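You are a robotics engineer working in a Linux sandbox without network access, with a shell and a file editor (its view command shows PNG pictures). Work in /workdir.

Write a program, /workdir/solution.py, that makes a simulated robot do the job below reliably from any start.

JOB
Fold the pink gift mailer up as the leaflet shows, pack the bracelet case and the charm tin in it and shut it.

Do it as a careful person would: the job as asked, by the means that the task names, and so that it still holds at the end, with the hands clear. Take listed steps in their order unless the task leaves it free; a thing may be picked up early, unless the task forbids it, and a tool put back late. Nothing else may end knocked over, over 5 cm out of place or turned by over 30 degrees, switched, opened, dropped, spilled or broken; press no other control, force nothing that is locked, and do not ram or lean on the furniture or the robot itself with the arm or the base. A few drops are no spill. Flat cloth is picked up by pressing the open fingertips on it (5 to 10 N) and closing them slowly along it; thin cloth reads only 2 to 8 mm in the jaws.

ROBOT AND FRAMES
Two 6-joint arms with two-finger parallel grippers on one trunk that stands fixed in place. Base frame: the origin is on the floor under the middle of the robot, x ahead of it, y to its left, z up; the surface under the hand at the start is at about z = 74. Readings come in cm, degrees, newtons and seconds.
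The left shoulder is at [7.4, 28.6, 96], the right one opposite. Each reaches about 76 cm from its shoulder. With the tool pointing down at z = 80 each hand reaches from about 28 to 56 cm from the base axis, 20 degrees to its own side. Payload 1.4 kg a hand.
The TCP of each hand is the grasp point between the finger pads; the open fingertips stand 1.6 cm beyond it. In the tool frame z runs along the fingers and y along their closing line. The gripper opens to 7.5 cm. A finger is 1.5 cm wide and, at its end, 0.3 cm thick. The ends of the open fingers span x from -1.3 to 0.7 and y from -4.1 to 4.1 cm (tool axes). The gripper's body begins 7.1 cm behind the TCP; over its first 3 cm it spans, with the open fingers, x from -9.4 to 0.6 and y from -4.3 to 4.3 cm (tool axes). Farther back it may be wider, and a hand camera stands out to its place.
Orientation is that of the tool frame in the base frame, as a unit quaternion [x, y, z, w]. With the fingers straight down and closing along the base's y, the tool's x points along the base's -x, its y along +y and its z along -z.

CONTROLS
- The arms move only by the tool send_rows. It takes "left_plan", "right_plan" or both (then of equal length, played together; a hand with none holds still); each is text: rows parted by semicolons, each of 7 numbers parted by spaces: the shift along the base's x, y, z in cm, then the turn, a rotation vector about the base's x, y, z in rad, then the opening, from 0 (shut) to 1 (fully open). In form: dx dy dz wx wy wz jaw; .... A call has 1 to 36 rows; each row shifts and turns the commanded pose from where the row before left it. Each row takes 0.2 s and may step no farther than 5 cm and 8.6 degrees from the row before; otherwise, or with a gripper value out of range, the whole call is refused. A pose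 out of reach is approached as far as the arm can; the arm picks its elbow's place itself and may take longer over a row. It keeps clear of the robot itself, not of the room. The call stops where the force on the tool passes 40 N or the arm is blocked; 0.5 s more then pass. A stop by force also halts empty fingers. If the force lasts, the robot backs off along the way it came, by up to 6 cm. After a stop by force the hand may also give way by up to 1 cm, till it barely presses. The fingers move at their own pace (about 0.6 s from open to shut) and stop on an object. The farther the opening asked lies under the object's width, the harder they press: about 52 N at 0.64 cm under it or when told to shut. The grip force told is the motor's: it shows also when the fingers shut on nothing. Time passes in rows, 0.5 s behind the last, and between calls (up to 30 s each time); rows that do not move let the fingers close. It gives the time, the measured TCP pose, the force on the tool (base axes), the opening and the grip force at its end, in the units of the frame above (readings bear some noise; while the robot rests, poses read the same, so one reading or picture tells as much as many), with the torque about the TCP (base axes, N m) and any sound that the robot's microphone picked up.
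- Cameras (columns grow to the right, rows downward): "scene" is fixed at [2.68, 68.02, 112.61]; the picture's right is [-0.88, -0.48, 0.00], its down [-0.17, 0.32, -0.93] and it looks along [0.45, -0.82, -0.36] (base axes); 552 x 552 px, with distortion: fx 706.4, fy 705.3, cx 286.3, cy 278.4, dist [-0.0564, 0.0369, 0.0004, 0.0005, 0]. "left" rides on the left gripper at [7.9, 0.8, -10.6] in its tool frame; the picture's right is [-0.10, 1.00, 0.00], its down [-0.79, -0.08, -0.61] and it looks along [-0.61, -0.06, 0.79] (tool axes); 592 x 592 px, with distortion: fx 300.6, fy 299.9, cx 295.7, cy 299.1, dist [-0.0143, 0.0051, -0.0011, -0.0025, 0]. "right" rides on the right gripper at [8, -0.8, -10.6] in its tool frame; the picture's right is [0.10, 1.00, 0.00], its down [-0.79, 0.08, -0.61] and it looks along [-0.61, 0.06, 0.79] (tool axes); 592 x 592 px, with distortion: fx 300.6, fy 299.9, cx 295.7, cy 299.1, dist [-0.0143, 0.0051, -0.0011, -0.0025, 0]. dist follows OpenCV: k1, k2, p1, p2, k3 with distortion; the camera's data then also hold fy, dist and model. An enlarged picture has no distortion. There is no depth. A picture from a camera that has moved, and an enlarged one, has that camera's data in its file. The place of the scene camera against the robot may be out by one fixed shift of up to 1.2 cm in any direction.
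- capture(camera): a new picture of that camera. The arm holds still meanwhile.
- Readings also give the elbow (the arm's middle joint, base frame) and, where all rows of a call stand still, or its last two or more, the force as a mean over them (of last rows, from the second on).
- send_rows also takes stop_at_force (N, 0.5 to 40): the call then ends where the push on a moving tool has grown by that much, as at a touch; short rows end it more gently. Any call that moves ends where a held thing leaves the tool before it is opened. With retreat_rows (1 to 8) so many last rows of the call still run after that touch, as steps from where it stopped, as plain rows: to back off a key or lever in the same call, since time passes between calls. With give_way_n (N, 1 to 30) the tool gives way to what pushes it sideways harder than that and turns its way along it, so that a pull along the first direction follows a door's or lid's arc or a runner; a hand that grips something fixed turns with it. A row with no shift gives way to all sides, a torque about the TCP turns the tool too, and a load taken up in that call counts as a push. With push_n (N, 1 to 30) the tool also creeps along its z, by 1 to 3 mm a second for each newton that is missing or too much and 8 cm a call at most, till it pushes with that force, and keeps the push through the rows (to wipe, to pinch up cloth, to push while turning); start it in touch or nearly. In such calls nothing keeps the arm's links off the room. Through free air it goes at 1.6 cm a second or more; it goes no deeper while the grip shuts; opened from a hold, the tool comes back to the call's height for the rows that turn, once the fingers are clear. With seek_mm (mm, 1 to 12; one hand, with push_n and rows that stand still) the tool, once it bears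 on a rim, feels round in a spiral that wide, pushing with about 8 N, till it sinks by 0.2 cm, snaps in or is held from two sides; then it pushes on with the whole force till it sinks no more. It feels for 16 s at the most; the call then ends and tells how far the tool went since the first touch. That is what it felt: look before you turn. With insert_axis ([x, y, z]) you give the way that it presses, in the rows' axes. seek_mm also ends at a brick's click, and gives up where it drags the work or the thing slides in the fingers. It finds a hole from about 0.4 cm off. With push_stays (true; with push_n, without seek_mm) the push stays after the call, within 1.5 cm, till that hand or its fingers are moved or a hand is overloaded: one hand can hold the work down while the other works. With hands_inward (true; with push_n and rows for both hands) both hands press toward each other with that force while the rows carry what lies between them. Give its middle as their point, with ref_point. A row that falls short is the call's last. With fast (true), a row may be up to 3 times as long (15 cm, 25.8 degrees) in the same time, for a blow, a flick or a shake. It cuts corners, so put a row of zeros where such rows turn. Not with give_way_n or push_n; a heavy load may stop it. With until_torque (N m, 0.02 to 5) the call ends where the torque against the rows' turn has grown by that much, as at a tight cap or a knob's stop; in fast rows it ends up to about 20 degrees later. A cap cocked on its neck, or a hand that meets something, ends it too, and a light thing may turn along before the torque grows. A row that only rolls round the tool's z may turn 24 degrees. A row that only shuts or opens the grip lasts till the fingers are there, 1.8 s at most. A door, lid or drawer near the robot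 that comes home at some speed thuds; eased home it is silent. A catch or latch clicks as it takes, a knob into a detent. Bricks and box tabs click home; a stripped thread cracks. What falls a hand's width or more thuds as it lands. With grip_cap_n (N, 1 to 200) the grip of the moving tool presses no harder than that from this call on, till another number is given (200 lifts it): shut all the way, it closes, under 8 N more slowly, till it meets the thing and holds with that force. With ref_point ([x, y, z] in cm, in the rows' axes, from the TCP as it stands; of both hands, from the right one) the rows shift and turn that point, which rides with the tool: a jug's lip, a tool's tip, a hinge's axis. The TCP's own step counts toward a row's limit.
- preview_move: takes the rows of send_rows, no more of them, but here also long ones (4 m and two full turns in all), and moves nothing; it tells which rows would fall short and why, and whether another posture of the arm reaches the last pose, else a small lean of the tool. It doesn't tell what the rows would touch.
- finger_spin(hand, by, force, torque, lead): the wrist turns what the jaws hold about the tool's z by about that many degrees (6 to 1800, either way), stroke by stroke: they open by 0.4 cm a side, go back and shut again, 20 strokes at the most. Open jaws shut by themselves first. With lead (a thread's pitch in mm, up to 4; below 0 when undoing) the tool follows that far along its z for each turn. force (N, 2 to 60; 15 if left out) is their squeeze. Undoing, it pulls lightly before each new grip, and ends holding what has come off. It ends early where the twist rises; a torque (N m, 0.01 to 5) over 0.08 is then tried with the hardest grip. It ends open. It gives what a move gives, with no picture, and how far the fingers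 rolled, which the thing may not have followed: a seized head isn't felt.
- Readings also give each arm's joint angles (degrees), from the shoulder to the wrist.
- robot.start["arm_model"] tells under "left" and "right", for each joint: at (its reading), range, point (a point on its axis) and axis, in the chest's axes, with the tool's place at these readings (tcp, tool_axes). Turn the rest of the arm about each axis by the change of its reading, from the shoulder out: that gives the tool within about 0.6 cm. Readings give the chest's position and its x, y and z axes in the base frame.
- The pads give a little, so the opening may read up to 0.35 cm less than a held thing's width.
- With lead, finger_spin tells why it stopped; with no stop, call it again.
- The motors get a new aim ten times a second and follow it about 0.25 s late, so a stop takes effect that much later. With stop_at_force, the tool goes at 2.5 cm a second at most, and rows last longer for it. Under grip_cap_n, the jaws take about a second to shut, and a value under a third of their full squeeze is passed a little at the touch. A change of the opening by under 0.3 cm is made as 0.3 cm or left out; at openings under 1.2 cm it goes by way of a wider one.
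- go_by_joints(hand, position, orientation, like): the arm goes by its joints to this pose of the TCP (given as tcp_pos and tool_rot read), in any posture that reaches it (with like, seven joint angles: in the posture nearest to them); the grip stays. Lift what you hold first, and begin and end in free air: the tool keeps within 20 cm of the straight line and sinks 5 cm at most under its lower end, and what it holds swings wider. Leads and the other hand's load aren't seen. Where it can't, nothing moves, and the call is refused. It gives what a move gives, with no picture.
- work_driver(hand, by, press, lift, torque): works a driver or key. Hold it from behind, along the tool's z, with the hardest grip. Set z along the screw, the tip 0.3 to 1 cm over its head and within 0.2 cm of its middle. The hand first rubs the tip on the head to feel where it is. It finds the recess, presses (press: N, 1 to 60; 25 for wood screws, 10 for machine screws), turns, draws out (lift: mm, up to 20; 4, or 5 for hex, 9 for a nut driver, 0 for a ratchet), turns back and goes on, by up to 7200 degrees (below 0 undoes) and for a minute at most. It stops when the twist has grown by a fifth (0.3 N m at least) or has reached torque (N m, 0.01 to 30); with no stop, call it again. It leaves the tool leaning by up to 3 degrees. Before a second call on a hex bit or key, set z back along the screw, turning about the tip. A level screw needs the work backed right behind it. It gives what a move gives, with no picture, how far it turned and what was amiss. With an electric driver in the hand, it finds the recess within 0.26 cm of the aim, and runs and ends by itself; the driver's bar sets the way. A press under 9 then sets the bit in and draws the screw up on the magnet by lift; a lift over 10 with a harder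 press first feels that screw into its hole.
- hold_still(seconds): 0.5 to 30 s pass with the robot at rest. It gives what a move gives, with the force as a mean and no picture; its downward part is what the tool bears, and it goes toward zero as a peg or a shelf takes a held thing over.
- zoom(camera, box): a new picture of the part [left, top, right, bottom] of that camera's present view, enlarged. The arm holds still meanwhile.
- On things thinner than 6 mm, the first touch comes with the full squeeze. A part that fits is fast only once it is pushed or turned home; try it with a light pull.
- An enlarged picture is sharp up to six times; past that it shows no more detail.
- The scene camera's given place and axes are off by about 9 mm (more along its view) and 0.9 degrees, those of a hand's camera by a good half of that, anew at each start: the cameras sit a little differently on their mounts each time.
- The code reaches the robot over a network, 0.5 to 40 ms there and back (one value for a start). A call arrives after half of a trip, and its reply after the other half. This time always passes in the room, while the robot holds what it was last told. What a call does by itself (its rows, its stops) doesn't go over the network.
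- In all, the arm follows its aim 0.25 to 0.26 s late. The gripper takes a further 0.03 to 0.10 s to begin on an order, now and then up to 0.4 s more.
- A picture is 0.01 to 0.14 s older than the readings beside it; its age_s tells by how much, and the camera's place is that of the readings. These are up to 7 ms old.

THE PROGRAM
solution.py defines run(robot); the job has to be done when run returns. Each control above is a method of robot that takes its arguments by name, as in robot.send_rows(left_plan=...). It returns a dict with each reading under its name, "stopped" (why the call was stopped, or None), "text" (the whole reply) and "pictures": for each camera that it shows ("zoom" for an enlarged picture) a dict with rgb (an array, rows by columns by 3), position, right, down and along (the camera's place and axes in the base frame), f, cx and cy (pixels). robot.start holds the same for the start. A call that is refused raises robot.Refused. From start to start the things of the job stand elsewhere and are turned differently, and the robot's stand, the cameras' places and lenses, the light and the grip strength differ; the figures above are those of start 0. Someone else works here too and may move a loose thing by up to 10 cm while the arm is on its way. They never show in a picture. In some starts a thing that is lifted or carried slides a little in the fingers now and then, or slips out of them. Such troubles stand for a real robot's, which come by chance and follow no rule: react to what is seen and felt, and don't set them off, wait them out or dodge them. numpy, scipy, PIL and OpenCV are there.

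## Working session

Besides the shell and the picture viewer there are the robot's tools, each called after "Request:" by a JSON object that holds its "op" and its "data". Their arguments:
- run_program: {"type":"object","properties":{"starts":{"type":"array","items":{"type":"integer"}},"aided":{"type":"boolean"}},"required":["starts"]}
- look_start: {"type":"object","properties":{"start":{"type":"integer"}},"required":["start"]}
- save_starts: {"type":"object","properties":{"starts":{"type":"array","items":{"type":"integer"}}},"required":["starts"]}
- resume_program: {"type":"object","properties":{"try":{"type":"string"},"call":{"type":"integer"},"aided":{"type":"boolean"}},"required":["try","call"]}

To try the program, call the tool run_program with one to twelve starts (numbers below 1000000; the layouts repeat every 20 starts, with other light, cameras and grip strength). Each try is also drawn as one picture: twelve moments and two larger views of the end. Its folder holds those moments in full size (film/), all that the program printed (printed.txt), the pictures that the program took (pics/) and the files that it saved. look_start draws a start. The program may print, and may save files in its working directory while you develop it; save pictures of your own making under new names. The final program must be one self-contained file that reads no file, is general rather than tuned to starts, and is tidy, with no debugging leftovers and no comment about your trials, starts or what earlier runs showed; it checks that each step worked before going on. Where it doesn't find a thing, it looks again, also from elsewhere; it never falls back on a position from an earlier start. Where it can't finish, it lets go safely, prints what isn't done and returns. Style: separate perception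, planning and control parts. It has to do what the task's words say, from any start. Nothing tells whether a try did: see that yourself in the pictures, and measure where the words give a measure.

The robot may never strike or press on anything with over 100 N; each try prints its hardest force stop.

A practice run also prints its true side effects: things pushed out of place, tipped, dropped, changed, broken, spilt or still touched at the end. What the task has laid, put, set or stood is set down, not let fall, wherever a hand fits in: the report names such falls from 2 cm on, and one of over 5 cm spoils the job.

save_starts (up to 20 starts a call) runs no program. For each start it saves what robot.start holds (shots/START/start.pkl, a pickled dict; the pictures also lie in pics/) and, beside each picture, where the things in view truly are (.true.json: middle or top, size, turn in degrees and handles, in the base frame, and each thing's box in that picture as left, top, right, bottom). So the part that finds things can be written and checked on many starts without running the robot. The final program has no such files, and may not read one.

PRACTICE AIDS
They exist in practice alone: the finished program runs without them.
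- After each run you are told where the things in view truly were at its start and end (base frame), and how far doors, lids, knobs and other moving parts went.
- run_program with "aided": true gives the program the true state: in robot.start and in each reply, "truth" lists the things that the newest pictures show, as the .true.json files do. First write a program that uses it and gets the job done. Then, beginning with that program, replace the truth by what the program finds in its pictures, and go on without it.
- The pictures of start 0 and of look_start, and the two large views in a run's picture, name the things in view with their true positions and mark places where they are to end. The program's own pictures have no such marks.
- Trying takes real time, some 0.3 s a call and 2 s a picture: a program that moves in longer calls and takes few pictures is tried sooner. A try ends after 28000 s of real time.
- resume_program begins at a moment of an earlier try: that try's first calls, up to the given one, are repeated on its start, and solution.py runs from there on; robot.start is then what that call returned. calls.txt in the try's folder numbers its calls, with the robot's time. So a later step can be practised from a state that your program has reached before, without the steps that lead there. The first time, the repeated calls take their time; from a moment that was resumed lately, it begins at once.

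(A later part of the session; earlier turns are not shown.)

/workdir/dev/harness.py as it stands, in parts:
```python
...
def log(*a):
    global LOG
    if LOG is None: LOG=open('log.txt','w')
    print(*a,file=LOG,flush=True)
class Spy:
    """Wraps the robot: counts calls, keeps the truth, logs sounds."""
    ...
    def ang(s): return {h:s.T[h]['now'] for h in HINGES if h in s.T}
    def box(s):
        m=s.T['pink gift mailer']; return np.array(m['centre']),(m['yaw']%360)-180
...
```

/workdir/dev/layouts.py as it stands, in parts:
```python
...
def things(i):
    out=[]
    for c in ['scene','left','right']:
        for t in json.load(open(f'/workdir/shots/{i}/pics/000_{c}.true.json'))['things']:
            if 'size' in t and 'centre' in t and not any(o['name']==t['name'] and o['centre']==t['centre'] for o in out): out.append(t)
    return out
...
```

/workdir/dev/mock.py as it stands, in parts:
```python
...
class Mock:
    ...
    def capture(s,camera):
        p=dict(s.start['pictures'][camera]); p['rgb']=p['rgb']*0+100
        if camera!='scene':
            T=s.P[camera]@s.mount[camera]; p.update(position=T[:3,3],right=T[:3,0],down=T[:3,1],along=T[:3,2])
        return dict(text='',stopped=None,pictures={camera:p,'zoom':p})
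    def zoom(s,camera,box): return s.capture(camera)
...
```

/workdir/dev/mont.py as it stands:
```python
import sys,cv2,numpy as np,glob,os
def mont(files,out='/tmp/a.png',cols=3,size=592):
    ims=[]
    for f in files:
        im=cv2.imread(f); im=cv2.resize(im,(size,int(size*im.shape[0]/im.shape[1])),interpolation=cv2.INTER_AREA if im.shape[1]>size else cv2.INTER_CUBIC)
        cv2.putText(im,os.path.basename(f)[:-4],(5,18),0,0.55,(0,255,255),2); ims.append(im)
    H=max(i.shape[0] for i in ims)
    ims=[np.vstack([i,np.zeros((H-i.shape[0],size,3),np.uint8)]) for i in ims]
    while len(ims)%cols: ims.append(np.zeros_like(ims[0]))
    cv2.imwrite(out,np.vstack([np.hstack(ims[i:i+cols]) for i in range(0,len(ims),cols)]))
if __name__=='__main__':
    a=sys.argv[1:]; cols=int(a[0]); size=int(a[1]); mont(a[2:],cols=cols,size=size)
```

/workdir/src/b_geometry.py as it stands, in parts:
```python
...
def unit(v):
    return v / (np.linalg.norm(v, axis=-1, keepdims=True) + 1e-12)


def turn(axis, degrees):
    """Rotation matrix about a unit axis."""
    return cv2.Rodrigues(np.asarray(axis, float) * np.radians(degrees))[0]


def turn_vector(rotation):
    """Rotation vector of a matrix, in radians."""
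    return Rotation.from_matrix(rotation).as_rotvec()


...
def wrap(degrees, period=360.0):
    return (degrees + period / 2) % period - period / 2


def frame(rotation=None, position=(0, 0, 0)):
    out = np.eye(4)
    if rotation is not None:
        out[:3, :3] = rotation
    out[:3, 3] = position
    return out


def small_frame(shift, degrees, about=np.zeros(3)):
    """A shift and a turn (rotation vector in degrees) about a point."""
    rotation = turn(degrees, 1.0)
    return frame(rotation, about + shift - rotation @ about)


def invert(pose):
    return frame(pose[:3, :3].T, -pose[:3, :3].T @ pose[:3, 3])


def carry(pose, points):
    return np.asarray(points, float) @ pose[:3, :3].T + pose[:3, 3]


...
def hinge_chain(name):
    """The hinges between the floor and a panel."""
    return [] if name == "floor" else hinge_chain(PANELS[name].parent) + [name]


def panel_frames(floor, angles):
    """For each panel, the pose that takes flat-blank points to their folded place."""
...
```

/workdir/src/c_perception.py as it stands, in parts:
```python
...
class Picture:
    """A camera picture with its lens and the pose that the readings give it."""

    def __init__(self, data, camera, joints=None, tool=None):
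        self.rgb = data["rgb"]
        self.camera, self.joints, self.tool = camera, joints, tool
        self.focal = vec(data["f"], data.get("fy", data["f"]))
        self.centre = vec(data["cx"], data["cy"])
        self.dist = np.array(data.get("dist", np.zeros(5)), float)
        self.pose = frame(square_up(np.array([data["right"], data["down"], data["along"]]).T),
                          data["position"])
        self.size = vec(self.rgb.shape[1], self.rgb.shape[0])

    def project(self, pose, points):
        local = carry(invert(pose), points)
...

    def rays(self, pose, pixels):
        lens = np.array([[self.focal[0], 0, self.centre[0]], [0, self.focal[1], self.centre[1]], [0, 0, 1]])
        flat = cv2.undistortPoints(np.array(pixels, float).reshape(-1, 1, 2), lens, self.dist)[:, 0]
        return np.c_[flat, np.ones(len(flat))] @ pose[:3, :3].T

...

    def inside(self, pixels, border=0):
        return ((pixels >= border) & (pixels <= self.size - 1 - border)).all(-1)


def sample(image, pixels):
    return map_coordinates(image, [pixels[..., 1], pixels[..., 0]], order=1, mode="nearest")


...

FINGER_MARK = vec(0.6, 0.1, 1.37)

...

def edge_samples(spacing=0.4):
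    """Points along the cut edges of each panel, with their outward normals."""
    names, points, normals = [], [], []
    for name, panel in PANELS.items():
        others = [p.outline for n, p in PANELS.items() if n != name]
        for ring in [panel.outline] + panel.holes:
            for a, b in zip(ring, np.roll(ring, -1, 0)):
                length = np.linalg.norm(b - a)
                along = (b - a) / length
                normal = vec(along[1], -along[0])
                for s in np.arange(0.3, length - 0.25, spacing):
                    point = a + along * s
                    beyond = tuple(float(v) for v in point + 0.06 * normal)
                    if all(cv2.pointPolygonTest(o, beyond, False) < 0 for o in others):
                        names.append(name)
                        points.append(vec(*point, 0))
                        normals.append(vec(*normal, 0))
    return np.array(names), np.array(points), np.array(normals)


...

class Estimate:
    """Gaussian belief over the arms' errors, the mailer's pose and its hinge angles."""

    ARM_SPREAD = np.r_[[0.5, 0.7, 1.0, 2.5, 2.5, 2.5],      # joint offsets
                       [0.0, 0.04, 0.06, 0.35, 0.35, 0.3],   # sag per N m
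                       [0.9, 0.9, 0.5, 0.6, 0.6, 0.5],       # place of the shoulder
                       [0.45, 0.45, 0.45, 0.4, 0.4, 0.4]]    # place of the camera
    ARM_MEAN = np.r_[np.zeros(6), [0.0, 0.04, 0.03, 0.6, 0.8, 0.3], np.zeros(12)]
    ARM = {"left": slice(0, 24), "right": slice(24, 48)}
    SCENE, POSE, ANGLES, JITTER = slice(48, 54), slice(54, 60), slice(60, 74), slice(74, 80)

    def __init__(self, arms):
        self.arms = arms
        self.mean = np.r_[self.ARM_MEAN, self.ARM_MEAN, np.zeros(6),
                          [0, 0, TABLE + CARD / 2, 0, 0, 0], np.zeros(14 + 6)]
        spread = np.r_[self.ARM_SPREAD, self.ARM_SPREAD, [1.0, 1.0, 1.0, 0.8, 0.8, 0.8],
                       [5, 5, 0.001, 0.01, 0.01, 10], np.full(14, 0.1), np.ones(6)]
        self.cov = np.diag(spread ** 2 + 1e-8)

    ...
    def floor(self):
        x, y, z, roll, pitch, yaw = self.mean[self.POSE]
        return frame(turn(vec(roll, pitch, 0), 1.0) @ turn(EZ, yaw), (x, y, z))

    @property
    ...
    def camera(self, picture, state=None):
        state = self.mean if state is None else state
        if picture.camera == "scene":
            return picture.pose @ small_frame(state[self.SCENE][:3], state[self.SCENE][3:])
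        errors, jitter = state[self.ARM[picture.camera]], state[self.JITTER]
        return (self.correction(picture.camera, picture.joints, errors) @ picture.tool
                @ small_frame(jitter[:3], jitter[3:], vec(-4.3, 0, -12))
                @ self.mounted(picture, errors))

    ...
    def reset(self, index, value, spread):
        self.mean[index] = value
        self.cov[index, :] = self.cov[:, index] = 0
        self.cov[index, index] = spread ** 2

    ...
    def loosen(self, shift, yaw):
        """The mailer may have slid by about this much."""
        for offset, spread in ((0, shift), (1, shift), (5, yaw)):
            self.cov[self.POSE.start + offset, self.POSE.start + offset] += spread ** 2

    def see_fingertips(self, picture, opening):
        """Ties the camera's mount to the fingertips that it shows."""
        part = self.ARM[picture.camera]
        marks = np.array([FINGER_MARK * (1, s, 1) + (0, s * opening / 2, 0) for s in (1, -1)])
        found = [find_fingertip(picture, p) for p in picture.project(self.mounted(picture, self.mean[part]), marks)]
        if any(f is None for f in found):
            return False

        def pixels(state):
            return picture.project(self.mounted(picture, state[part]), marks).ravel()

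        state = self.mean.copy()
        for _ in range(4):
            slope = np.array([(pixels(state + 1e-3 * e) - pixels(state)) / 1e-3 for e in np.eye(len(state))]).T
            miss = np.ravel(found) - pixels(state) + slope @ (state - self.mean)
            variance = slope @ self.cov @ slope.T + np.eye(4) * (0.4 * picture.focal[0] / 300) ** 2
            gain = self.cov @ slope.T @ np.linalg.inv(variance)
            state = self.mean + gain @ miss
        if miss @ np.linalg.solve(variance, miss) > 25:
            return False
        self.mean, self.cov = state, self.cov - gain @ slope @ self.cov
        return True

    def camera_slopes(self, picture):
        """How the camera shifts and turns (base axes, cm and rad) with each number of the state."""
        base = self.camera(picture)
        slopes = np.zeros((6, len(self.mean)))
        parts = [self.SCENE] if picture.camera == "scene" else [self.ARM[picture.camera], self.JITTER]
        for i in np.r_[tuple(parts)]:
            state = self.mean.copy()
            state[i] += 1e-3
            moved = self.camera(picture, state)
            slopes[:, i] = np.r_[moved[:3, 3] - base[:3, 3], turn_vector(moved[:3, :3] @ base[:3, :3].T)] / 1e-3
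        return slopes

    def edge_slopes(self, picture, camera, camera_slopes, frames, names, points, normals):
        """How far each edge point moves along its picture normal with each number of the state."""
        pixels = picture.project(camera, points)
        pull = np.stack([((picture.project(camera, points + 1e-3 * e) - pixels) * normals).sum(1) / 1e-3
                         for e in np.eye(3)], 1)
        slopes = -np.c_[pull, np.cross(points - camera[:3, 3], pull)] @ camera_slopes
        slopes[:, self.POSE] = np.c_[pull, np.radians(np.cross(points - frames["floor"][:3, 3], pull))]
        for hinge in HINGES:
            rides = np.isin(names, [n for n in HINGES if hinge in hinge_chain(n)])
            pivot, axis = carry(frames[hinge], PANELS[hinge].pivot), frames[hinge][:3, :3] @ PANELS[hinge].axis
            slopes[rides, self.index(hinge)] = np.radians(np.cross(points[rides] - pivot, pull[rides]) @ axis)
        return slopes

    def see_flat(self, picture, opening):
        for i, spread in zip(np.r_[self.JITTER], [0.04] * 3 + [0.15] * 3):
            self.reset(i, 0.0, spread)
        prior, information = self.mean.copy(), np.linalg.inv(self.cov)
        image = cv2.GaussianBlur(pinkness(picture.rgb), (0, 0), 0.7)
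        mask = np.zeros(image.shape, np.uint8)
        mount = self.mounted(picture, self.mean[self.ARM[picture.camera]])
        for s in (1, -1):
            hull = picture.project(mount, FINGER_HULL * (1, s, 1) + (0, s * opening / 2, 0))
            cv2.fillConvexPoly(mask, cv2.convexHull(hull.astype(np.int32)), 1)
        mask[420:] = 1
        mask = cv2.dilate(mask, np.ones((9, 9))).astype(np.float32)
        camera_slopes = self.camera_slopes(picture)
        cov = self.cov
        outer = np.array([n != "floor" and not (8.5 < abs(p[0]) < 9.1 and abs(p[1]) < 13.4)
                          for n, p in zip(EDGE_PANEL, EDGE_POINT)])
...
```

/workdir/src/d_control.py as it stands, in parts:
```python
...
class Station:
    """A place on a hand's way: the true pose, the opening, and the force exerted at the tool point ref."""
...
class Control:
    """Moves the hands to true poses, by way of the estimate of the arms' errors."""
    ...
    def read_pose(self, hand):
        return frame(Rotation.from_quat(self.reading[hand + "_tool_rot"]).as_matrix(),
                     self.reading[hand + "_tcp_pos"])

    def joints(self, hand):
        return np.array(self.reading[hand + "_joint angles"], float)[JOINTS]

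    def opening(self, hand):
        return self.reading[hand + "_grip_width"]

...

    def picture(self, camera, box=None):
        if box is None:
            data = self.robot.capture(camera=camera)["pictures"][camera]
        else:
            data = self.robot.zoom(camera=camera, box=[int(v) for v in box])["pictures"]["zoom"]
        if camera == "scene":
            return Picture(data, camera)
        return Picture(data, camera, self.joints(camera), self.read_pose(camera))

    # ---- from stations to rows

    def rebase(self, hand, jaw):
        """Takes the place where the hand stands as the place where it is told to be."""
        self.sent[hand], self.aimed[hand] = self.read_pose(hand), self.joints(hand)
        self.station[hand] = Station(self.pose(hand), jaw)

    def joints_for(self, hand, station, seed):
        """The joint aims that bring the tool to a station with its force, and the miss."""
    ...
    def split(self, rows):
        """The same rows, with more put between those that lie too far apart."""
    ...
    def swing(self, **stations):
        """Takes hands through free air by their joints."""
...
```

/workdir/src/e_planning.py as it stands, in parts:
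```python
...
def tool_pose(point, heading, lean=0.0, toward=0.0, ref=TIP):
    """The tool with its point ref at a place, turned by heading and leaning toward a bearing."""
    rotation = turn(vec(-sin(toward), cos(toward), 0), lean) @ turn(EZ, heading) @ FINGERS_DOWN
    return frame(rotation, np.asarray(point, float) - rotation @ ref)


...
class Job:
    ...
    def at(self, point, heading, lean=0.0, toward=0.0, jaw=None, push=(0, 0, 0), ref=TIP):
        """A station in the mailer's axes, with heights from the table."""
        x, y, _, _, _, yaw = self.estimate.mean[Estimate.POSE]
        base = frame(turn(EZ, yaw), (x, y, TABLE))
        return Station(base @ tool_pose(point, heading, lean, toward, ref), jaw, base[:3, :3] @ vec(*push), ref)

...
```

View /tmp/a.png

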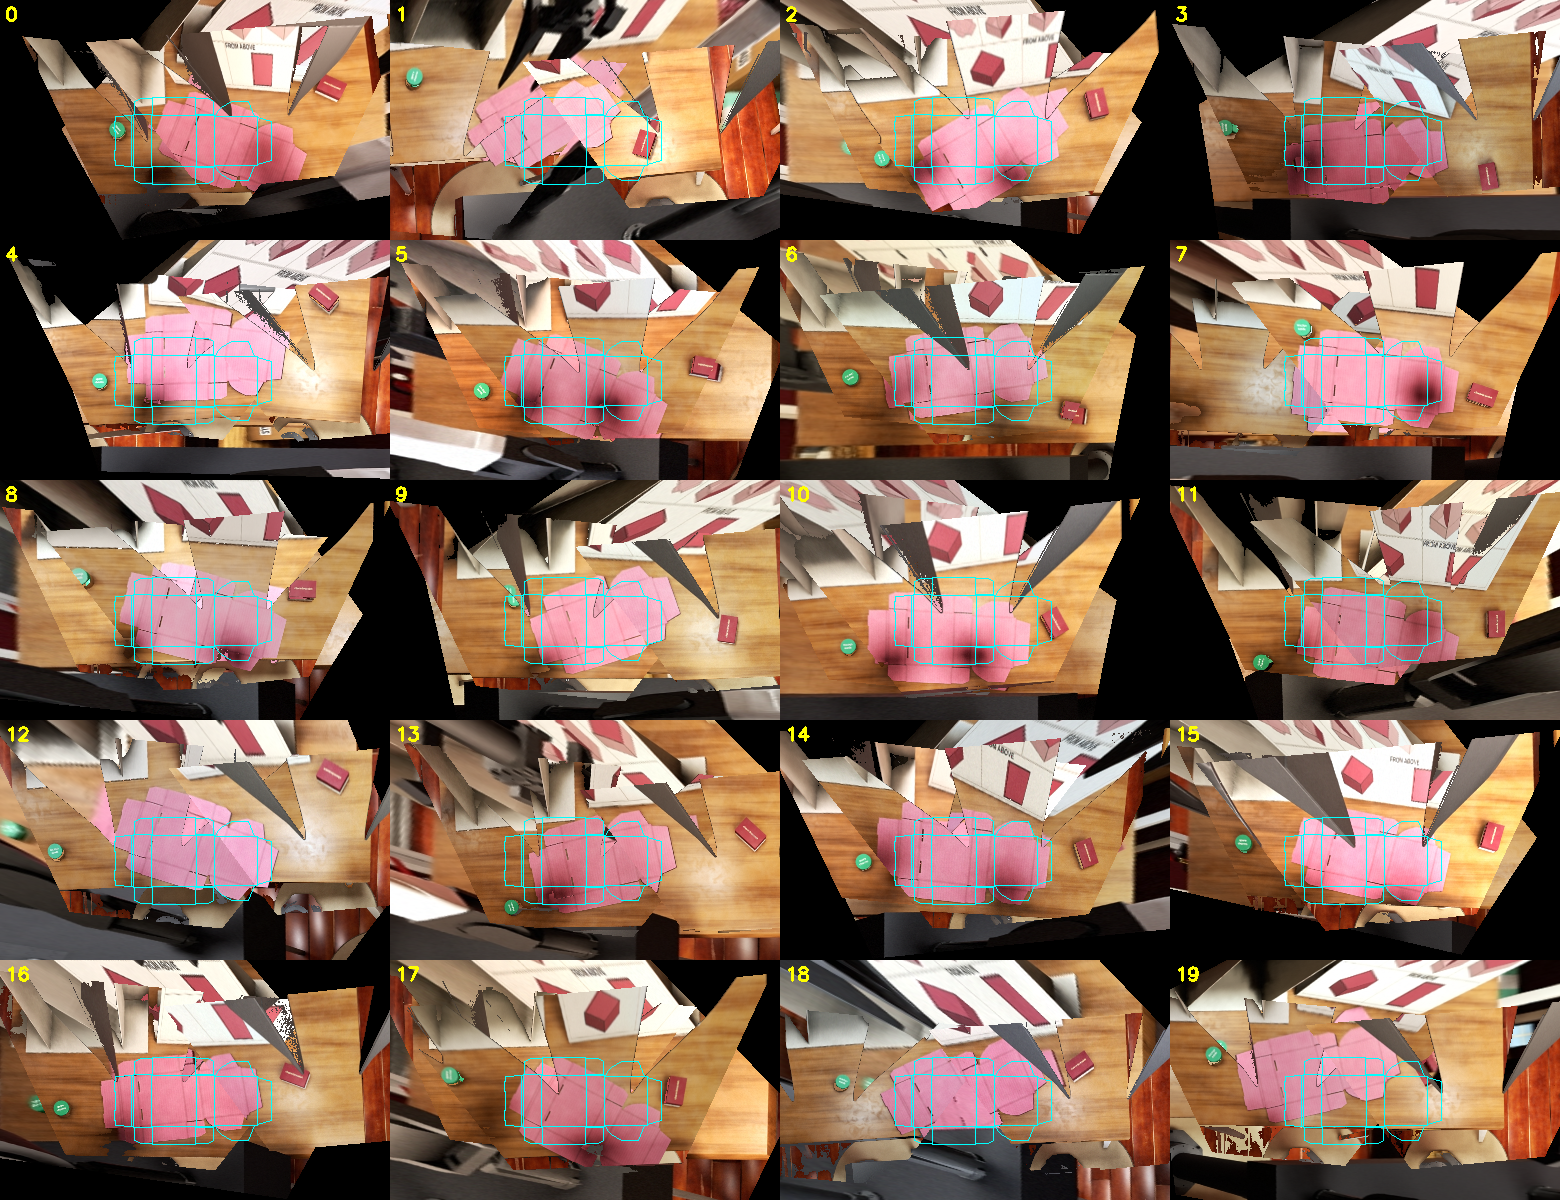

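```bash
cd /workdir; cat > /tmp/l.py <<'E'
import sys; sys.path.insert(0,'/workdir/dev')
from layouts import *
for i in range(20):
    s=''
    for t in things(i):
        n=t['name']; s+=' | %s (%.0f,%.0f) y%.0f'%({'pink gift mailer':'M','bracelet case':'case','charm tin':'tin'}.get(n,n+str(t['size'])),*t['centre'][:2],wrap(t['yaw'],180))
    st=pickle.load(open(f'/workdir/shots/{i}/start.pkl','rb'))
    print(i,s,np.round(st['left_tcp_pos']),np.round(st['right_tcp_pos']))
print({(t['name'],tuple(t['size'])) for i in range(20) for t in things(i)})
E
python3 /tmp/l.py; cat dev/clear.py; ls runs/008_start14/pics | head -40 | tr '\n' ' '; cat runs/008_start14/pics/003*.json | head -c 900
```

```text
0  | M (41,-7) y-25 | case (55,-49) y59 | tin (41,23) y38 [27.  5. 95.] [ 36. -26.  95.]
1  | M (43,15) y29 | case (40,-24) y-21 | tin (55,53) y-21 [ 20.  52. 102.] [ 30. -39.  95.]
2  | M (33,-1) y25 | case (47,-42) y8 | tin (33,29) y18 [32. 10. 95.] [ 30. -15. 102.]
3  | M (31,3) y10 | case (27,-44) y11 | tin (40,42) y8 [31. 12. 95.] [ 34. -51.  95.]
4  | M (46,0) y-3 | case (65,-44) y55 | tin (40,29) y89 [33.  8. 95.] [ 32. -54.  95.]
5  | M (37,1) y-22 | case (42,-43) y80 | tin (35,31) y37 [32.  9. 95.] [ 31. -13.  95.]
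6  | M (41,7) y11 | case (29,-35) y82 | tin (39,37) y-60 [36. 17. 95.] [ 32. -11.  95.]
7  | M (35,-0) y-1 | case (34,-41) y78 | tin (48,17) y-86 | mailer leaflet[42.0, 19.3, 26.5] (67,-10) y-90 [28. 43. 98.] [ 33. -22.  97.]
8  | M (40,-1) y-15 | case (47,-38) y88 | tin (50,30) y-81 [31. 13. 95.] [ 29. -16.  98.]
9  | M (38,-3) y18 | case (36,-52) y-10 | tin (46,23) y4 [26.  7. 99.] [ 28. -57.  95.]
10  | M (32,11) y-7 | case (34,-30) y27 | tin (32,39) y-90 [ 28.  18. 101.] [27. -3. 99.]
11  | M (32,-2) y-12 | case (36,-46) y1 | tin (26,30) y-16 | mailer leaflet[42.0, 19.3, 26.5] (59,-24) y84 [32. 11. 99.] [ 36. -24.  95.]
12  | M (45,4) y-20 | case (62,-47) y59 | tin (43,45) y-82 [ 31.  13. 100.] [ 34. -51.  95.]
13  | M (36,-2) y10 | case (45,-59) y47 | tin (23,25) y17 [27.  4. 97.] [ 27. -58.  95.]
14  | M (38,4) y-3 | case (42,-41) y24 | tin (38,34) y-66 [35. 18. 95.] [ 30. -14. 100.]
15  | M (43,2) y-11 | case (48,-44) y-16 | tin (42,37) y89 [32. 11. 95.] [ 30. -14.  99.]
16  | M (40,8) y7 | case (46,-37) y67 | tin (36,41) y-71 [30. 14. 99.] [ 35. -49.  95.]
17  | M (34,0) y-29 | case (39,-33) y-11 | tin (46,38) y-3 [35. 19. 95.] [ 26.  -8. 101.]
18  | M (40,7) y21 | case (49,-38) y-57 | tin (45,41) y63 [24. 48. 98.] [ 28. -44.  95.]
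19  | M (48,19) y14 | case (49,-23) y30 | tin (53,47) y-38 [31. 25. 95.] [ 30. -39.  95.]
{('pink gift mailer', (17.3, 15.3, 0.3)), ('charm tin', (5.0, 5.0, 1.7)), ('bracelet case', (8.4, 5.4, 1.8)), ('mailer leaflet', (42.0, 19.3, 26.5))}
from harness import *
X=[-5.69,-8.76,2.9,3.48,3.92,0.07,5.48,4.84,4.05]
def seg(a,b,n=14): return a+(b-a)*np.linspace(0,1,n)[:,None]
def balls(T,P,x=X):
    a=carry(T,(x[0],0,x[1])); b=carry(T,(x[2],0,x[3]))
    return np.vstack([np.c_[seg(a,b),np.linspace(x[4],x[5],14)],np.c_[seg(P[2],P[3]),np.full(14,x[6])],np.c_[seg(P[3],P[4],5),np.full(5,x[7])],np.c_[seg(P[4],P[5],4),np.full(4,x[8])]])
def hand_gap(a,b):
    A,C=balls(*a[:2]),balls(*b[:2]); return (np.linalg.norm(A[:,None,:3]-C[None,:,:3],axis=2)-A[:,3:]-C[None,:,3]).min()
def body_gap(a):
    T,P=a[:2]; pts=np.array([T[:3,3],P[5],P[4],P[3]]); return (pts[:,0]-vec(17.8,20.5,20.5,20.5)).min()
def hull(T,jaw):
    """corner points of fingers, body and camera"""
    p=[FINGER_HULL*(1,s,1)+(0,s*jaw/2,0) for s in (1,-1)]
    p=[np.c_[q[:,0],np.clip(q[:,1],-4.3,4.3),np.minimum(q[:,2],1.6)] for q in p]
    body=[(x,y,z) for x in (-9.4,0.6) for y in (-4.3,4.3) for z in (-7.1,-10.1)]
    cam=[(x,y,z) for x in (6,11) for y in (-3,3) for z in (-9,-13)]
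    return carry(T,np.vstack(p)),carry(T,body),carry(T,cam)
if __name__=='__main__':
    out,arms=pickle.load(open('/workdir/runs/010_start14/probe.pkl','rb')); g=[]
    for kind,k,p,why,lp,lq,j in out:
        if k is None or 'body' not in why or k<1: continue
        q,m=arms['right'].solve(p,arms['right'].rest)
        if m<0.1: g.append(body_gap(arms['right'].chain(q)))
    print(np.percentile(g,[0,5,25,50,75,95,100]))
000_left.json 000_left.png 000_right.json 000_right.png 000_scene.json 000_scene.png 004_zoom.json 004_zoom.png 005_left.json 005_left.png 007_left.json 007_left.png 010_left.json 010_left.png 012_left.json 012_left.png 015_left.json 015_left.png 017_left.json 017_left.png 021_zoom.json 021_zoom.png 022_right.json 022_right.png 025_right.json 025_right.png 027_right.json 027_right.png 030_right.json 030_right.png 032_right.json 032_right.png 035_right.json 035_right.png cat: 'runs/008_start14/pics/003*.json': No such file or directory
```

```bash
cd /workdir; python3 dev/mont.py 3 520 shots/3/pics/000_left.png shots/3/pics/000_scene.png shots/3/pics/000_right.png shots/1/pics/000_left.png shots/1/pics/000_scene.png shots/1/pics/000_right.png
```

```text
(no output)
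```

View /tmp/a.png

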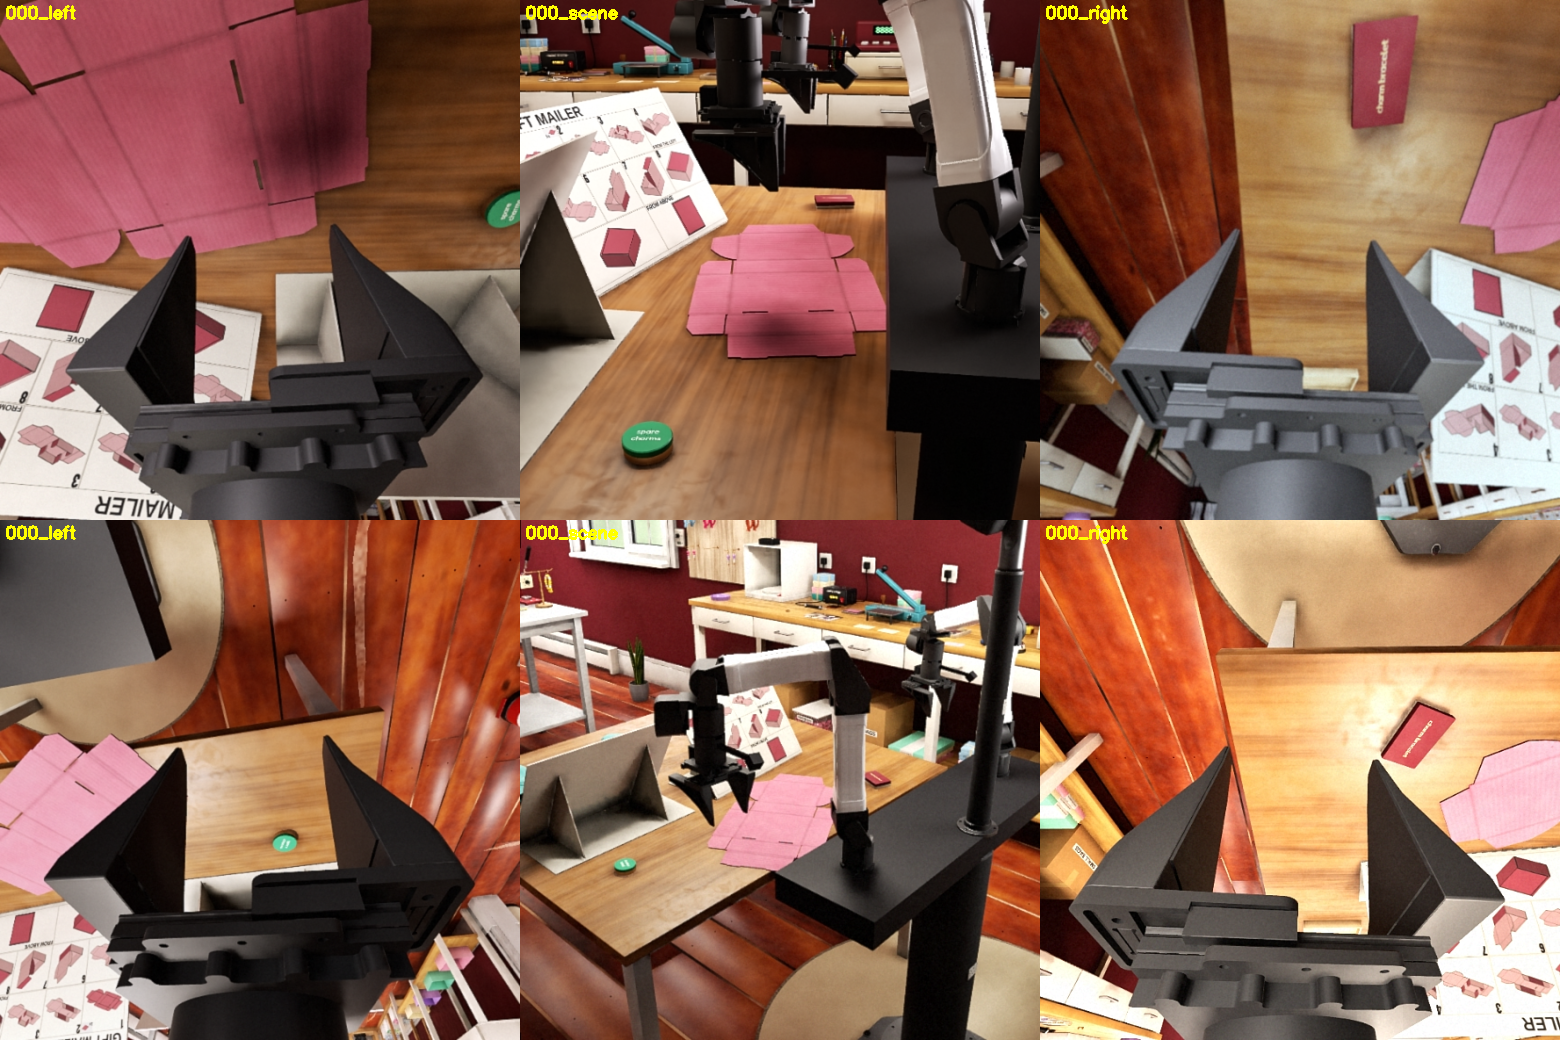

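```bash
cd /workdir; cp -r src /workdir/dev/src_ctx5; python3 - <<'E'
import re
s=open('src/c_perception.py').read()
head=s[:s.index('def sample(')]
head=head.replace('''    """A camera picture with its lens and the pose that the readings give it."""

    def __init__(self, data, camera, joints=None, tool=None):
        self.rgb = data["rgb"]
        self.camera, self.joints, self.tool = camera, joints, tool
''','''    """A hand camera's picture with its lens and the arm's readings."""

    def __init__(self, data, hand, joints, tool, opening):
        self.rgb = data["rgb"]
        self.hand, self.joints, self.tool, self.opening = hand, joints, tool, opening
''')
i=head.index('    def rays('); k=head.index('    def inside(')
head=head[:i]+head[k:]
fing=s[s.index('FINGER_MARK ='):s.index('def edge_samples')]
new=head.rstrip()+'''

    def gripper_mask(self):
        """True where the hand's own fingers and body may hide the view."""
        mask, mount = np.zeros(self.rgb.shape[:2], np.uint8), invert(self.tool) @ self.pose
        for s in (1, -1):
            hull = self.project(mount, FINGER_HULL * (1, s, 1) + (0, s * self.opening / 2, 0))
            cv2.fillConvexPoly(mask, cv2.convexHull(hull.astype(np.int32)), 1)
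        mask[int(0.7 * len(mask)):] = 1
        return cv2.dilate(mask, np.ones((15, 15))) > 0

    def top_view(self, pose, image, grid, fill=0.0):
        """An image of this picture's size, read off at a grid of places."""
        pixels = self.project(pose, grid).astype(np.float32)
        return cv2.remap(image.astype(np.float32), pixels[..., 0], pixels[..., 1], cv2.INTER_LINEAR,
                         borderValue=(fill,) * 4)


def sample(image, pixels):
    return map_coordinates(image, [pixels[..., 1], pixels[..., 0]], order=1, mode="nearest")


def level_grid(centre, half, cell, height):
    """Places on a level square; rows go along x and columns along y."""
    steps = cell * np.arange(-round(half / cell), round(half / cell) + 1)
    x, y = np.meshgrid(centre[0] + steps, centre[1] + steps, indexing="ij")
    return np.dstack([x, y, np.full(x.shape, height)])


def channels(rgb, blur=1.0):
    return cv2.split(cv2.GaussianBlur(rgb.astype(np.float32), (0, 0), blur))


def card_or_wood(rgb):
    """1 where a picture shows pink, -1 where it shows wood colours, 0 elsewhere."""
    r, g, b = channels(rgb)
    pink = (r - g > 0.08 * r + 8) & (b - g > -0.03 * r)
    wood = (r - b > 0.15 * r + 8) & (g - b > 0.07 * r + 2)
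    return pink.astype(np.float32) - wood


FINGER_HULL = np.array([(0.75, -0.1, 1.7), (-0.5, -0.1, 1.7), (0.75, 0.4, 1.7), (-0.5, 0.4, 1.7),
                        (0.8, 3.4, -7.1), (0.8, -0.1, -7.1), (-9.4, 3.4, -7.1), (-9.4, -0.1, -7.1)])
'''+fing+'''# ---- How the mailer looks ------------------------------------------------------

NAMES = list(PANELS)
MAP_CELL, MAP_CORNER = 0.05, vec(-19, -37)


def draw_panel_map():
    """The flat blank as a raster of panel numbers, -1 beside it."""
    raster = np.zeros((1240, 760), np.uint8)
    for number, panel in enumerate(PANELS.values()):
        rings = [np.round((ring - MAP_CORNER) / MAP_CELL).astype(np.int32) for ring in [panel.outline] + panel.holes]
        cv2.fillPoly(raster, rings, number + 1)
    return raster.astype(int) - 1


PANEL_MAP = draw_panel_map()


def panel_at(points):
    cells = np.clip(np.round((points[..., :2] - MAP_CORNER) / MAP_CELL), 0, vec(*PANEL_MAP.shape[::-1]) - 1).astype(int)
    return PANEL_MAP[cells[..., 1], cells[..., 0]]


def edge_samples(spacing=0.4):
    """Points along each panel's outline: panel, neighbouring panel, place and outward normal."""
    found = []
    for number, panel in enumerate(PANELS.values()):
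        for ring in [panel.outline] + panel.holes:
            for a, b in zip(ring, np.roll(ring, -1, 0)):
                along = unit(vec(*(b - a), 0))
                for s in np.arange(0.3, np.linalg.norm(b - a) - 0.25, spacing):
                    found.append((number, vec(*a, 0) + along * s, np.cross(along, EZ)))
    numbers, points, normals = map(np.array, zip(*found))
    return numbers, panel_at(points + 0.08 * normals), points, normals


EDGE_PANEL, EDGE_NEIGHBOUR, EDGE_POINT, EDGE_NORMAL = edge_samples()
RIDES_ON = {hinge: np.array([hinge in hinge_chain(name) for name in NAMES]) for hinge in HINGES}


def first_hit(frames, eye, points):
    """How far beyond each point the ray from the eye first meets card (below zero: before it)."""
    rays, nearest = unit(points - eye), np.full(len(points), np.inf)
    for number, name in enumerate(NAMES):
        start, local = carry(invert(frames[name]), eye), rays @ frames[name][:3, :3]
        for face in (CARD / 2, -CARD / 2):
            way = (face - start[2]) / np.where(np.abs(local[:, 2]) < 1e-6, 1e-6, local[:, 2])
            met = (way > 0) & (panel_at(start + way[:, None] * local) == number)
            nearest[met] = np.minimum(nearest, way)[met]
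    return nearest - np.linalg.norm(points - eye, axis=1)


class Outline:
    """The edges of the mailer that a camera sees: against the table (open) or against more card."""

    def __init__(self, picture, camera, frames, wanted=None):
        chosen = np.ones(len(EDGE_PANEL), bool) if wanted is None else wanted[EDGE_PANEL]
        poses = np.array([frames[name] for name in NAMES])
        panel, neighbour = EDGE_PANEL[chosen], EDGE_NEIGHBOUR[chosen]
        rotation, eye = poses[panel, :3, :3], camera[:3, 3]
        points = np.einsum("nij,nj->ni", rotation, EDGE_POINT[chosen]) + poses[panel, :3, 3]
        out, face = np.einsum("nij,nj->ni", rotation, EDGE_NORMAL[chosen]), rotation[:, :, 2]
        across = unit(np.cross(np.cross(face, out), points - eye))
        across *= np.sign((across * out).sum(1))[:, None]
        points = points + CARD / 2 * face * np.sign((across * face).sum(1))[:, None]
        behind = first_hit(frames, eye, points + 0.25 * across)
        folded = (face * poses[neighbour, :3, 2]).sum(1) < 0.8
        pixels = picture.project(camera, points)
        keep = (((neighbour < 0) | folded) & (behind > np.where(neighbour < 0, -0.1, 0.8))
                & (first_hit(frames, eye, points - 0.05 * across) > -0.7)
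                & (points[:, 2] > TABLE - 0.1) & picture.inside(pixels, 4))
        along = unit(picture.project(camera, points + 0.05 * np.cross(face, out)) - pixels)
        normals = along[:, ::-1] * (1, -1)
        normals *= np.sign(((picture.project(camera, points + 0.05 * across) - pixels) * normals).sum(1))[:, None]
        self.panel, self.points, self.open = panel[keep], points[keep], np.isinf(behind[keep])
        self.pixels, self.normals = pixels[keep], normals[keep]


class Contrast:
    """Measures how strongly a picture changes across edges."""

    def __init__(self, picture):
        r, g, b = channels(picture.rgb, 0.7)
        self.pink, self.shade = r + b - 2 * g, 100 * np.log(r + 2 * g + b + 60)
        self.colour = card_or_wood(picture.rgb)
        foreign = cv2.morphologyEx((self.colour == 0).astype(np.uint8), cv2.MORPH_OPEN, np.ones((6, 6)))
        self.hidden = (picture.gripper_mask() | (cv2.dilate(foreign, np.ones((7, 7))) > 0)).astype(np.float32)

    def across(self, outline, reach):
        """For each edge point: offsets along its normal, and the contrast at each."""
        steps = np.arange(-reach - 0.5, reach + 0.6, 0.5)
        places = outline.pixels[:, None] + steps[None, :, None] * outline.normals[:, None]
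        pink, shade = sample(self.pink, places), sample(self.shade, places)
        contrast = np.where(outline.open[:, None], pink[:, :-2] - pink[:, 2:], 2.5 * np.abs(shade[:, :-2] - shade[:, 2:]))
        return steps[1:-1], contrast * (sample(self.hidden, places[:, 1:-1]) < 0.5)

    def nearest(self, outline, reach):
        """For each edge point: the offset of the strongest edge within reach, and whether there is one."""
        steps, contrast = self.across(outline, reach)
        best = np.clip(contrast.argmax(1), 1, len(steps) - 2)
        a, b, c = (contrast[np.arange(len(best)), best + k] for k in (-1, 0, 1))
        offset = steps[best] + 0.5 * np.clip(0.5 * (a - c) / (a - 2 * b + c - 1e-6), -1, 1)
        return offset, (b > 12) & (b >= np.maximum(a, c)) & (np.minimum(a, c) > 0)


def search_mailer(views, angles, centre, reach, yaws, cell=0.5):
    """The place and yaw at which the mailer best covers the pink in (picture, camera) views."""
    spots = level_grid((0, -6), 30, 1.5, 0.0).reshape(-1, 3)
    number, frames = panel_at(spots), panel_frames(np.eye(4), angles)
    card = np.vstack([carry(frames[name], spots[number == k]) for k, name in enumerate(NAMES)])
    distance = np.linalg.norm(spots[:, None, :2] - card[None, :, :2], axis=2).min(1)
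    points = np.vstack([card, spots[(distance > 1.4) & (distance < 4)]])
    signs = np.where(np.arange(len(points)) < len(card), 1, -1)
    levels, size, margin = np.round(points[:, 2] / 1.5) * 1.5, 2 * round(reach / cell) + 1, 42
    colours = [card_or_wood(picture.rgb) * ~picture.gripper_mask() for picture, _ in views]
    maps = {level: sum(picture.top_view(camera, colour, level_grid(centre, reach + margin, cell, TABLE + level))
                       for (picture, camera), colour in zip(views, colours)) for level in set(levels)}
    best = (-np.inf,)
    for yaw in yaws:
        cells = np.round((points @ turn(EZ, yaw).T + margin) / cell).astype(int)
        score = sum(sign * maps[level][i:i + size, k:k + size] for sign, level, (i, k, _) in zip(signs, levels, cells))
        i, k = np.unravel_index(score.argmax(), score.shape)
        best = max(best, (score[i, k], centre[0] + cell * (i - size // 2), centre[1] + cell * (k - size // 2), yaw))
    return best


# ---- The belief ----------------------------------------------------------------

'''
est=s[s.index('class Estimate'):s.index('    def camera_slopes')]
est=est.replace('SCENE, POSE, ANGLES, JITTER = slice(48, 54), slice(54, 60), slice(60, 74), slice(74, 80)','POSE, ANGLES, JITTER = slice(48, 51), slice(51, 65), slice(65, 71)')
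a=est.index('        self.mean = np.r_[self.ARM_MEAN, self.ARM_MEAN'); b=est.index('        self.cov = np.diag')
est=est[:a]+'''        self.mean = np.r_[self.ARM_MEAN, self.ARM_MEAN, np.zeros(3 + 14 + 6)]
        spread = np.r_[self.ARM_SPREAD, self.ARM_SPREAD, [5, 5, 10], np.full(14, 0.1), np.ones(6)]
'''+est[b:]
est=est.replace('''        x, y, z, roll, pitch, yaw = self.mean[self.POSE]
        return frame(turn(vec(roll, pitch, 0), 1.0) @ turn(EZ, yaw), (x, y, z))
''','''        x, y, yaw = self.mean[self.POSE]
        return frame(turn(EZ, yaw), (x, y, TABLE + CARD / 2))
''')
est=est.replace('''        if picture.camera == "scene":
            return picture.pose @ small_frame(state[self.SCENE][:3], state[self.SCENE][3:])
''','').replace('picture.camera','picture.hand')
est=est.replace('''        for offset, spread in ((0, shift), (1, shift), (5, yaw)):
            self.cov[self.POSE.start + offset, self.POSE.start + offset] += spread ** 2
''','''        self.cov[self.POSE, self.POSE] += np.diag(vec(shift, shift, yaw) ** 2)

    def place(self, pose, shift, yaw):
        """The mailer lies about here."""
        for index, value, spread in zip(np.r_[self.POSE], pose, (shift, shift, yaw)):
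            self.reset(index, value, spread)
''')
est=est.replace('def see_fingertips(self, picture, opening):','def see_fingertips(self, picture):').replace('s * opening / 2','s * picture.opening / 2')
est+='''    def camera_slopes(self, picture):
        """How the camera shifts and turns (base axes, cm and rad) with each number of the state."""
        base = self.camera(picture)
        slopes = np.zeros((6, len(self.mean)))
        for i in np.r_[self.ARM[picture.hand], self.JITTER]:
            state = self.mean.copy()
            state[i] += 1e-3
            moved = self.camera(picture, state)
            slopes[:, i] = np.r_[moved[:3, 3] - base[:3, 3], turn_vector(moved[:3, :3] @ base[:3, :3].T)] / 1e-3
        return slopes

    def edge_slopes(self, picture, camera, camera_slopes, frames, outline):
        """How far each edge point moves along its picture normal with each number of the state."""
        points = outline.points
        pull = np.stack([((picture.project(camera, points + 1e-3 * e) - outline.pixels) * outline.normals).sum(1) / 1e-3
                         for e in np.eye(3)], 1)
        slopes = -np.c_[pull, np.cross(points - camera[:3, 3], pull)] @ camera_slopes
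        slopes[:, self.POSE] = np.c_[pull[:, :2], np.radians(np.cross(points - frames["floor"][:3, 3], pull)[:, 2])]
        for hinge in HINGES:
            pivot, axis = carry(frames[hinge], PANELS[hinge].pivot), frames[hinge][:3, :3] @ PANELS[hinge].axis
            slopes[:, self.index(hinge)] = RIDES_ON[hinge][outline.panel] * np.radians(np.cross(points - pivot, pull) @ axis)
        return slopes

    def fit_edges(self, picture, contrast, reaches, wanted=None):
        """Draws the belief onto the edges in a picture; returns how many fit, and how many should."""
        prior, information = self.mean.copy(), np.linalg.inv(self.cov)
        camera_slopes = self.camera_slopes(picture)
        for reach in reaches:
            camera, frames = self.camera(picture), self.frames()
            outline = Outline(picture, camera, frames, wanted)
            offset, good = contrast.nearest(outline, reach)
            good &= outline.open | (reach <= 4)
            slopes = self.edge_slopes(picture, camera, camera_slopes, frames, outline)
            start, scale = self.mean.copy(), np.where(outline.open, max(reach / 4, 0.7), 1.2)
            for _ in range(4):
                miss = offset - slopes @ (self.mean - start)
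                weight = 0.2 * good / (scale ** 2 + miss ** 2)
                self.cov = np.linalg.inv(information + slopes.T @ (slopes * weight[:, None]))
                self.mean = self.mean + self.cov @ (slopes.T @ (weight * miss) - information @ (self.mean - prior))
        clear = outline.open & (sample(contrast.hidden, outline.pixels) < 0.5)
        return int((clear & good & (np.abs(miss) < 1.5)).sum()), int(clear.sum())

    def see(self, picture, reaches=(40, 40, 30, 20, 12, 8, 5, 4, 3, 3)):
        for i, spread in zip(np.r_[self.JITTER], [0.04] * 3 + [0.15] * 3):
            self.reset(i, 0.0, spread)
        return self.fit_edges(picture, Contrast(picture), reaches)
'''
open('src/c_perception.py','w').write(new+est)
d=open('src/d_control.py').read()
a=d.index('    def picture(self, camera'); b=d.index('    # ---- from stations to rows')
d=d[:a]+'''    def picture(self, hand, box=None):
        if box is None:
            data = self.robot.capture(camera=hand)["pictures"][hand]
        else:
            data = self.robot.zoom(camera=hand, box=list(box))["pictures"]["zoom"]
        return Picture(data, hand, self.joints(hand), self.read_pose(hand), self.opening(hand))

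'''+d[b:]
open('src/d_control.py','w').write(d)
e=open('src/e_planning.py').read()
e=e.replace('x, y, _, _, _, yaw = self.estimate','x, y, yaw = self.estimate')
open('src/e_planning.py','w').write(e)
E
cat >> dev/harness.py <<'E'

def overlay(e,p,scale=1):
    im=cv2.resize(p.rgb[...,::-1],None,fx=scale,fy=scale,interpolation=cv2.INTER_CUBIC).copy(); o=Outline(p,e.camera(p),e.frames())
    for q,op in zip(o.pixels,o.open): cv2.circle(im,tuple(np.round(((q+0.5)*scale-0.5)*16).astype(int).tolist()),14,(0,255,0) if op else (255,255,0),-1,cv2.LINE_AA,4)
    return im
def sheet(ims,cols,out='/tmp/a.png',size=None):
    ims=[cv2.resize(i,size,interpolation=cv2.INTER_AREA) if size else i for i in ims]
    while len(ims)%cols: ims.append(np.zeros_like(ims[0]))
    cv2.imwrite(out,np.vstack([np.hstack(ims[i:i+cols]) for i in range(0,len(ims),cols)]))
def sync(c):
    r=c.robot; cen,yaw=r.box(); e=c.estimate; e.mean[48:50]=cen[:2]
    if abs(wrap(e.mean[50]-yaw))>0.7: e.mean[50]=yaw
    for h,a in r.ang().items(): e.mean[e.index(h)]=a
E
cat > /tmp/t.py <<'E'
import sys; sys.path.insert(0,'/workdir/dev')
from layouts import *
class R: pass
ims=[]
for i in range(20):
    r=R(); r.start=pickle.load(open(f'/workdir/shots/{i}/start.pkl','rb')); c=Control(r); e=c.estimate
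    P=[Picture(r.start['pictures'][h],h,c.joints(h),c.read_pose(h),7.5) for h in HANDS]
    t0=time.time(); b=search_mailer([(p,e.camera(p)) for p in P],e.angles,(40,4),24,range(-45,46,3)); t1=time.time()
    e.place(b[1:],3,4); f=[e.see(p) for p in P]
    t=[t for t in things(i) if t['name']=='pink gift mailer'][0]; tr=np.r_[t['centre'][:2],wrap(t['yaw'],180)]
    print(i,round(b[0]),(b[1:]-tr).round(1),(e.mean[e.POSE]-tr).round(1),f,'%.1f %.1f'%(t1-t0,time.time()-t1))
E
python3 /tmp/t.py
```

```text
0 907 [-0.2 -1.1  1. ] [0.3 0.2 2. ] [(257, 257), (210, 210)] 0.2 0.2
1 433 [ 1.6 -9.8  4. ] [ 1.7 -4.6  9.6] [(18, 89), (33, 103)] 0.2 0.2
2 1110 [-1.1 -2.   5. ] [-0.7 -0.3  3.9] [(176, 179), (274, 296)] 0.2 0.2
3 632 [-0.7 -0.2 -4. ] [ 0.8  0.7 -0.2] [(238, 248), (88, 89)] 0.2 0.2
4 722 [-0.3 -0.9  6. ] [-0.2  0.6  0.8] [(255, 258), (102, 103)] 0.2 0.2
5 1124 [-0.6  0.9  1. ] [-0.1  0.1  0. ] [(251, 260), (255, 256)] 0.2 0.2
6 991 [-1.1 -0.3 -2. ] [ 1.1 -0.3 -1.7] [(285, 288), (260, 262)] 0.2 0.2
7 682 [ 3.3 -1.1 -5. ] [-0.  -0.4 -3. ] [(132, 132), (289, 289)] 0.2 0.2
8 1070 [-0.2  0.2  0. ] [-0.  -0.3  0.7] [(248, 249), (289, 295)] 0.2 0.3
9 735 [-0.8 -3.   0. ] [ 0.4 -0.1  0.3] [(287, 287), (109, 111)] 0.2 0.2
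10 1232 [-0.8  0.1  4. ] [-0.   0.2  3.1] [(324, 328), (317, 318)] 0.2 0.2
11 915 [-0.3  0.2  3. ] [0.9 0.2 0.3] [(238, 240), (160, 160)] 0.2 0.2
12 749 [-0.3 -2.   2. ] [-0.9  0.2  0.7] [(280, 288), (134, 134)] 0.2 0.2
13 682 [ 0.7 -3.1  5. ] [-0.5  0.   1.5] [(272, 281), (100, 100)] 0.2 0.2
14 958 [-1.2  1.1  0. ] [-0.2 -0.1 -2.4] [(196, 196), (283, 284)] 0.2 0.2
15 1089 [-1.2 -1.  -4. ] [ 0.8 -0.2 -2.3] [(262, 262), (295, 298)] 0.2 0.2
16 777 [-1.2  0.1 -1. ] [ 1.   0.  -0.5] [(321, 323), (89, 89)] 0.2 0.2
17 974 [0.2 0.4 2. ] [0.1 0.1 0.8] [(165, 165), (251, 282)] 0.2 0.2
18 443 [-0.6 -0.6 -3. ] [ 1.9 -0.6 -0.9] [(116, 118), (100, 101)] 0.2 0.2
19 648 [-1.1 -0.7 -2. ] [ 1.2 -0.1 -0.5] [(280, 280), (81, 81)] 0.2 0.2
```

```bash
cd /workdir; cat > solution.py <<'E'
import sys,re; sys.path.insert(0,'/workdir/dev')
from harness import *
def run(robot):
    r=Spy(robot); j=Job(r); c=j.control; e=j.estimate
    def view(h,x,y,z,hd,lean=0,toward=0):
        s=OWN[h]; return Station(tool_pose((x,s*y,TABLE+z),s*hd,lean,s*toward),JAW)
    c.swing(**{h:view(h,28,36,18,-20) for h in HANDS})
    P=[]
    for h in HANDS:
        for k,v in enumerate([(36,52,18,-75),(38,24,18,-90),(40,10,18,-20),(28,6,19,-35)]):
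            c.swing(**{h:view(h,*v)})
            P.append(c.picture(h))
            if k==2: log('tips',e.see_fingertips(c.picture(h,(170,190,430,450))))
        c.swing(**{h:view(h,28,36,18,-20)})
    pickle.dump((e,P,r.T),open('survey.pkl','wb'))
E
python3 dev/mock.py 1 && python3 dev/mock.py 10
```

```text
Traceback (most recent call last):
  File "/workdir/dev/mock.py", line 54, in <module>
    runpy.run_path('/workdir/solution.py')['run'](Mock(int(sys.argv[1]),sys.argv[2] if len(sys.argv)>2 else None)); print('mock ok')
                                                  ~~~~^^^^^^^^^^^^^^^^^^^^^^^^^^^^^^^^^^^^^^^^^^^^^^^^^^^^^^^^^^^
  File "/workdir/dev/mock.py", line 18, in __init__
    s.mount={h:invert(s.pose(h))@Picture(s.start['pictures'][h],h).pose for h in HANDS}
                                 ~~~~~~~^^^^^^^^^^^^^^^^^^^^^^^^^^
TypeError: Picture.__init__() missing 3 required positional arguments: 'joints', 'tool', and 'opening'
```

```bash
cd /workdir; sed -i "s/Picture(s.start\['pictures'\]\[h\],h).pose/Picture(s.start['pictures'][h],h,0,0,0).pose/" dev/mock.py; for i in 1 10 13; do python3 dev/mock.py $i 2>&1 | tail -4; done
```

```text
mock ok
mock ok
mock ok
```

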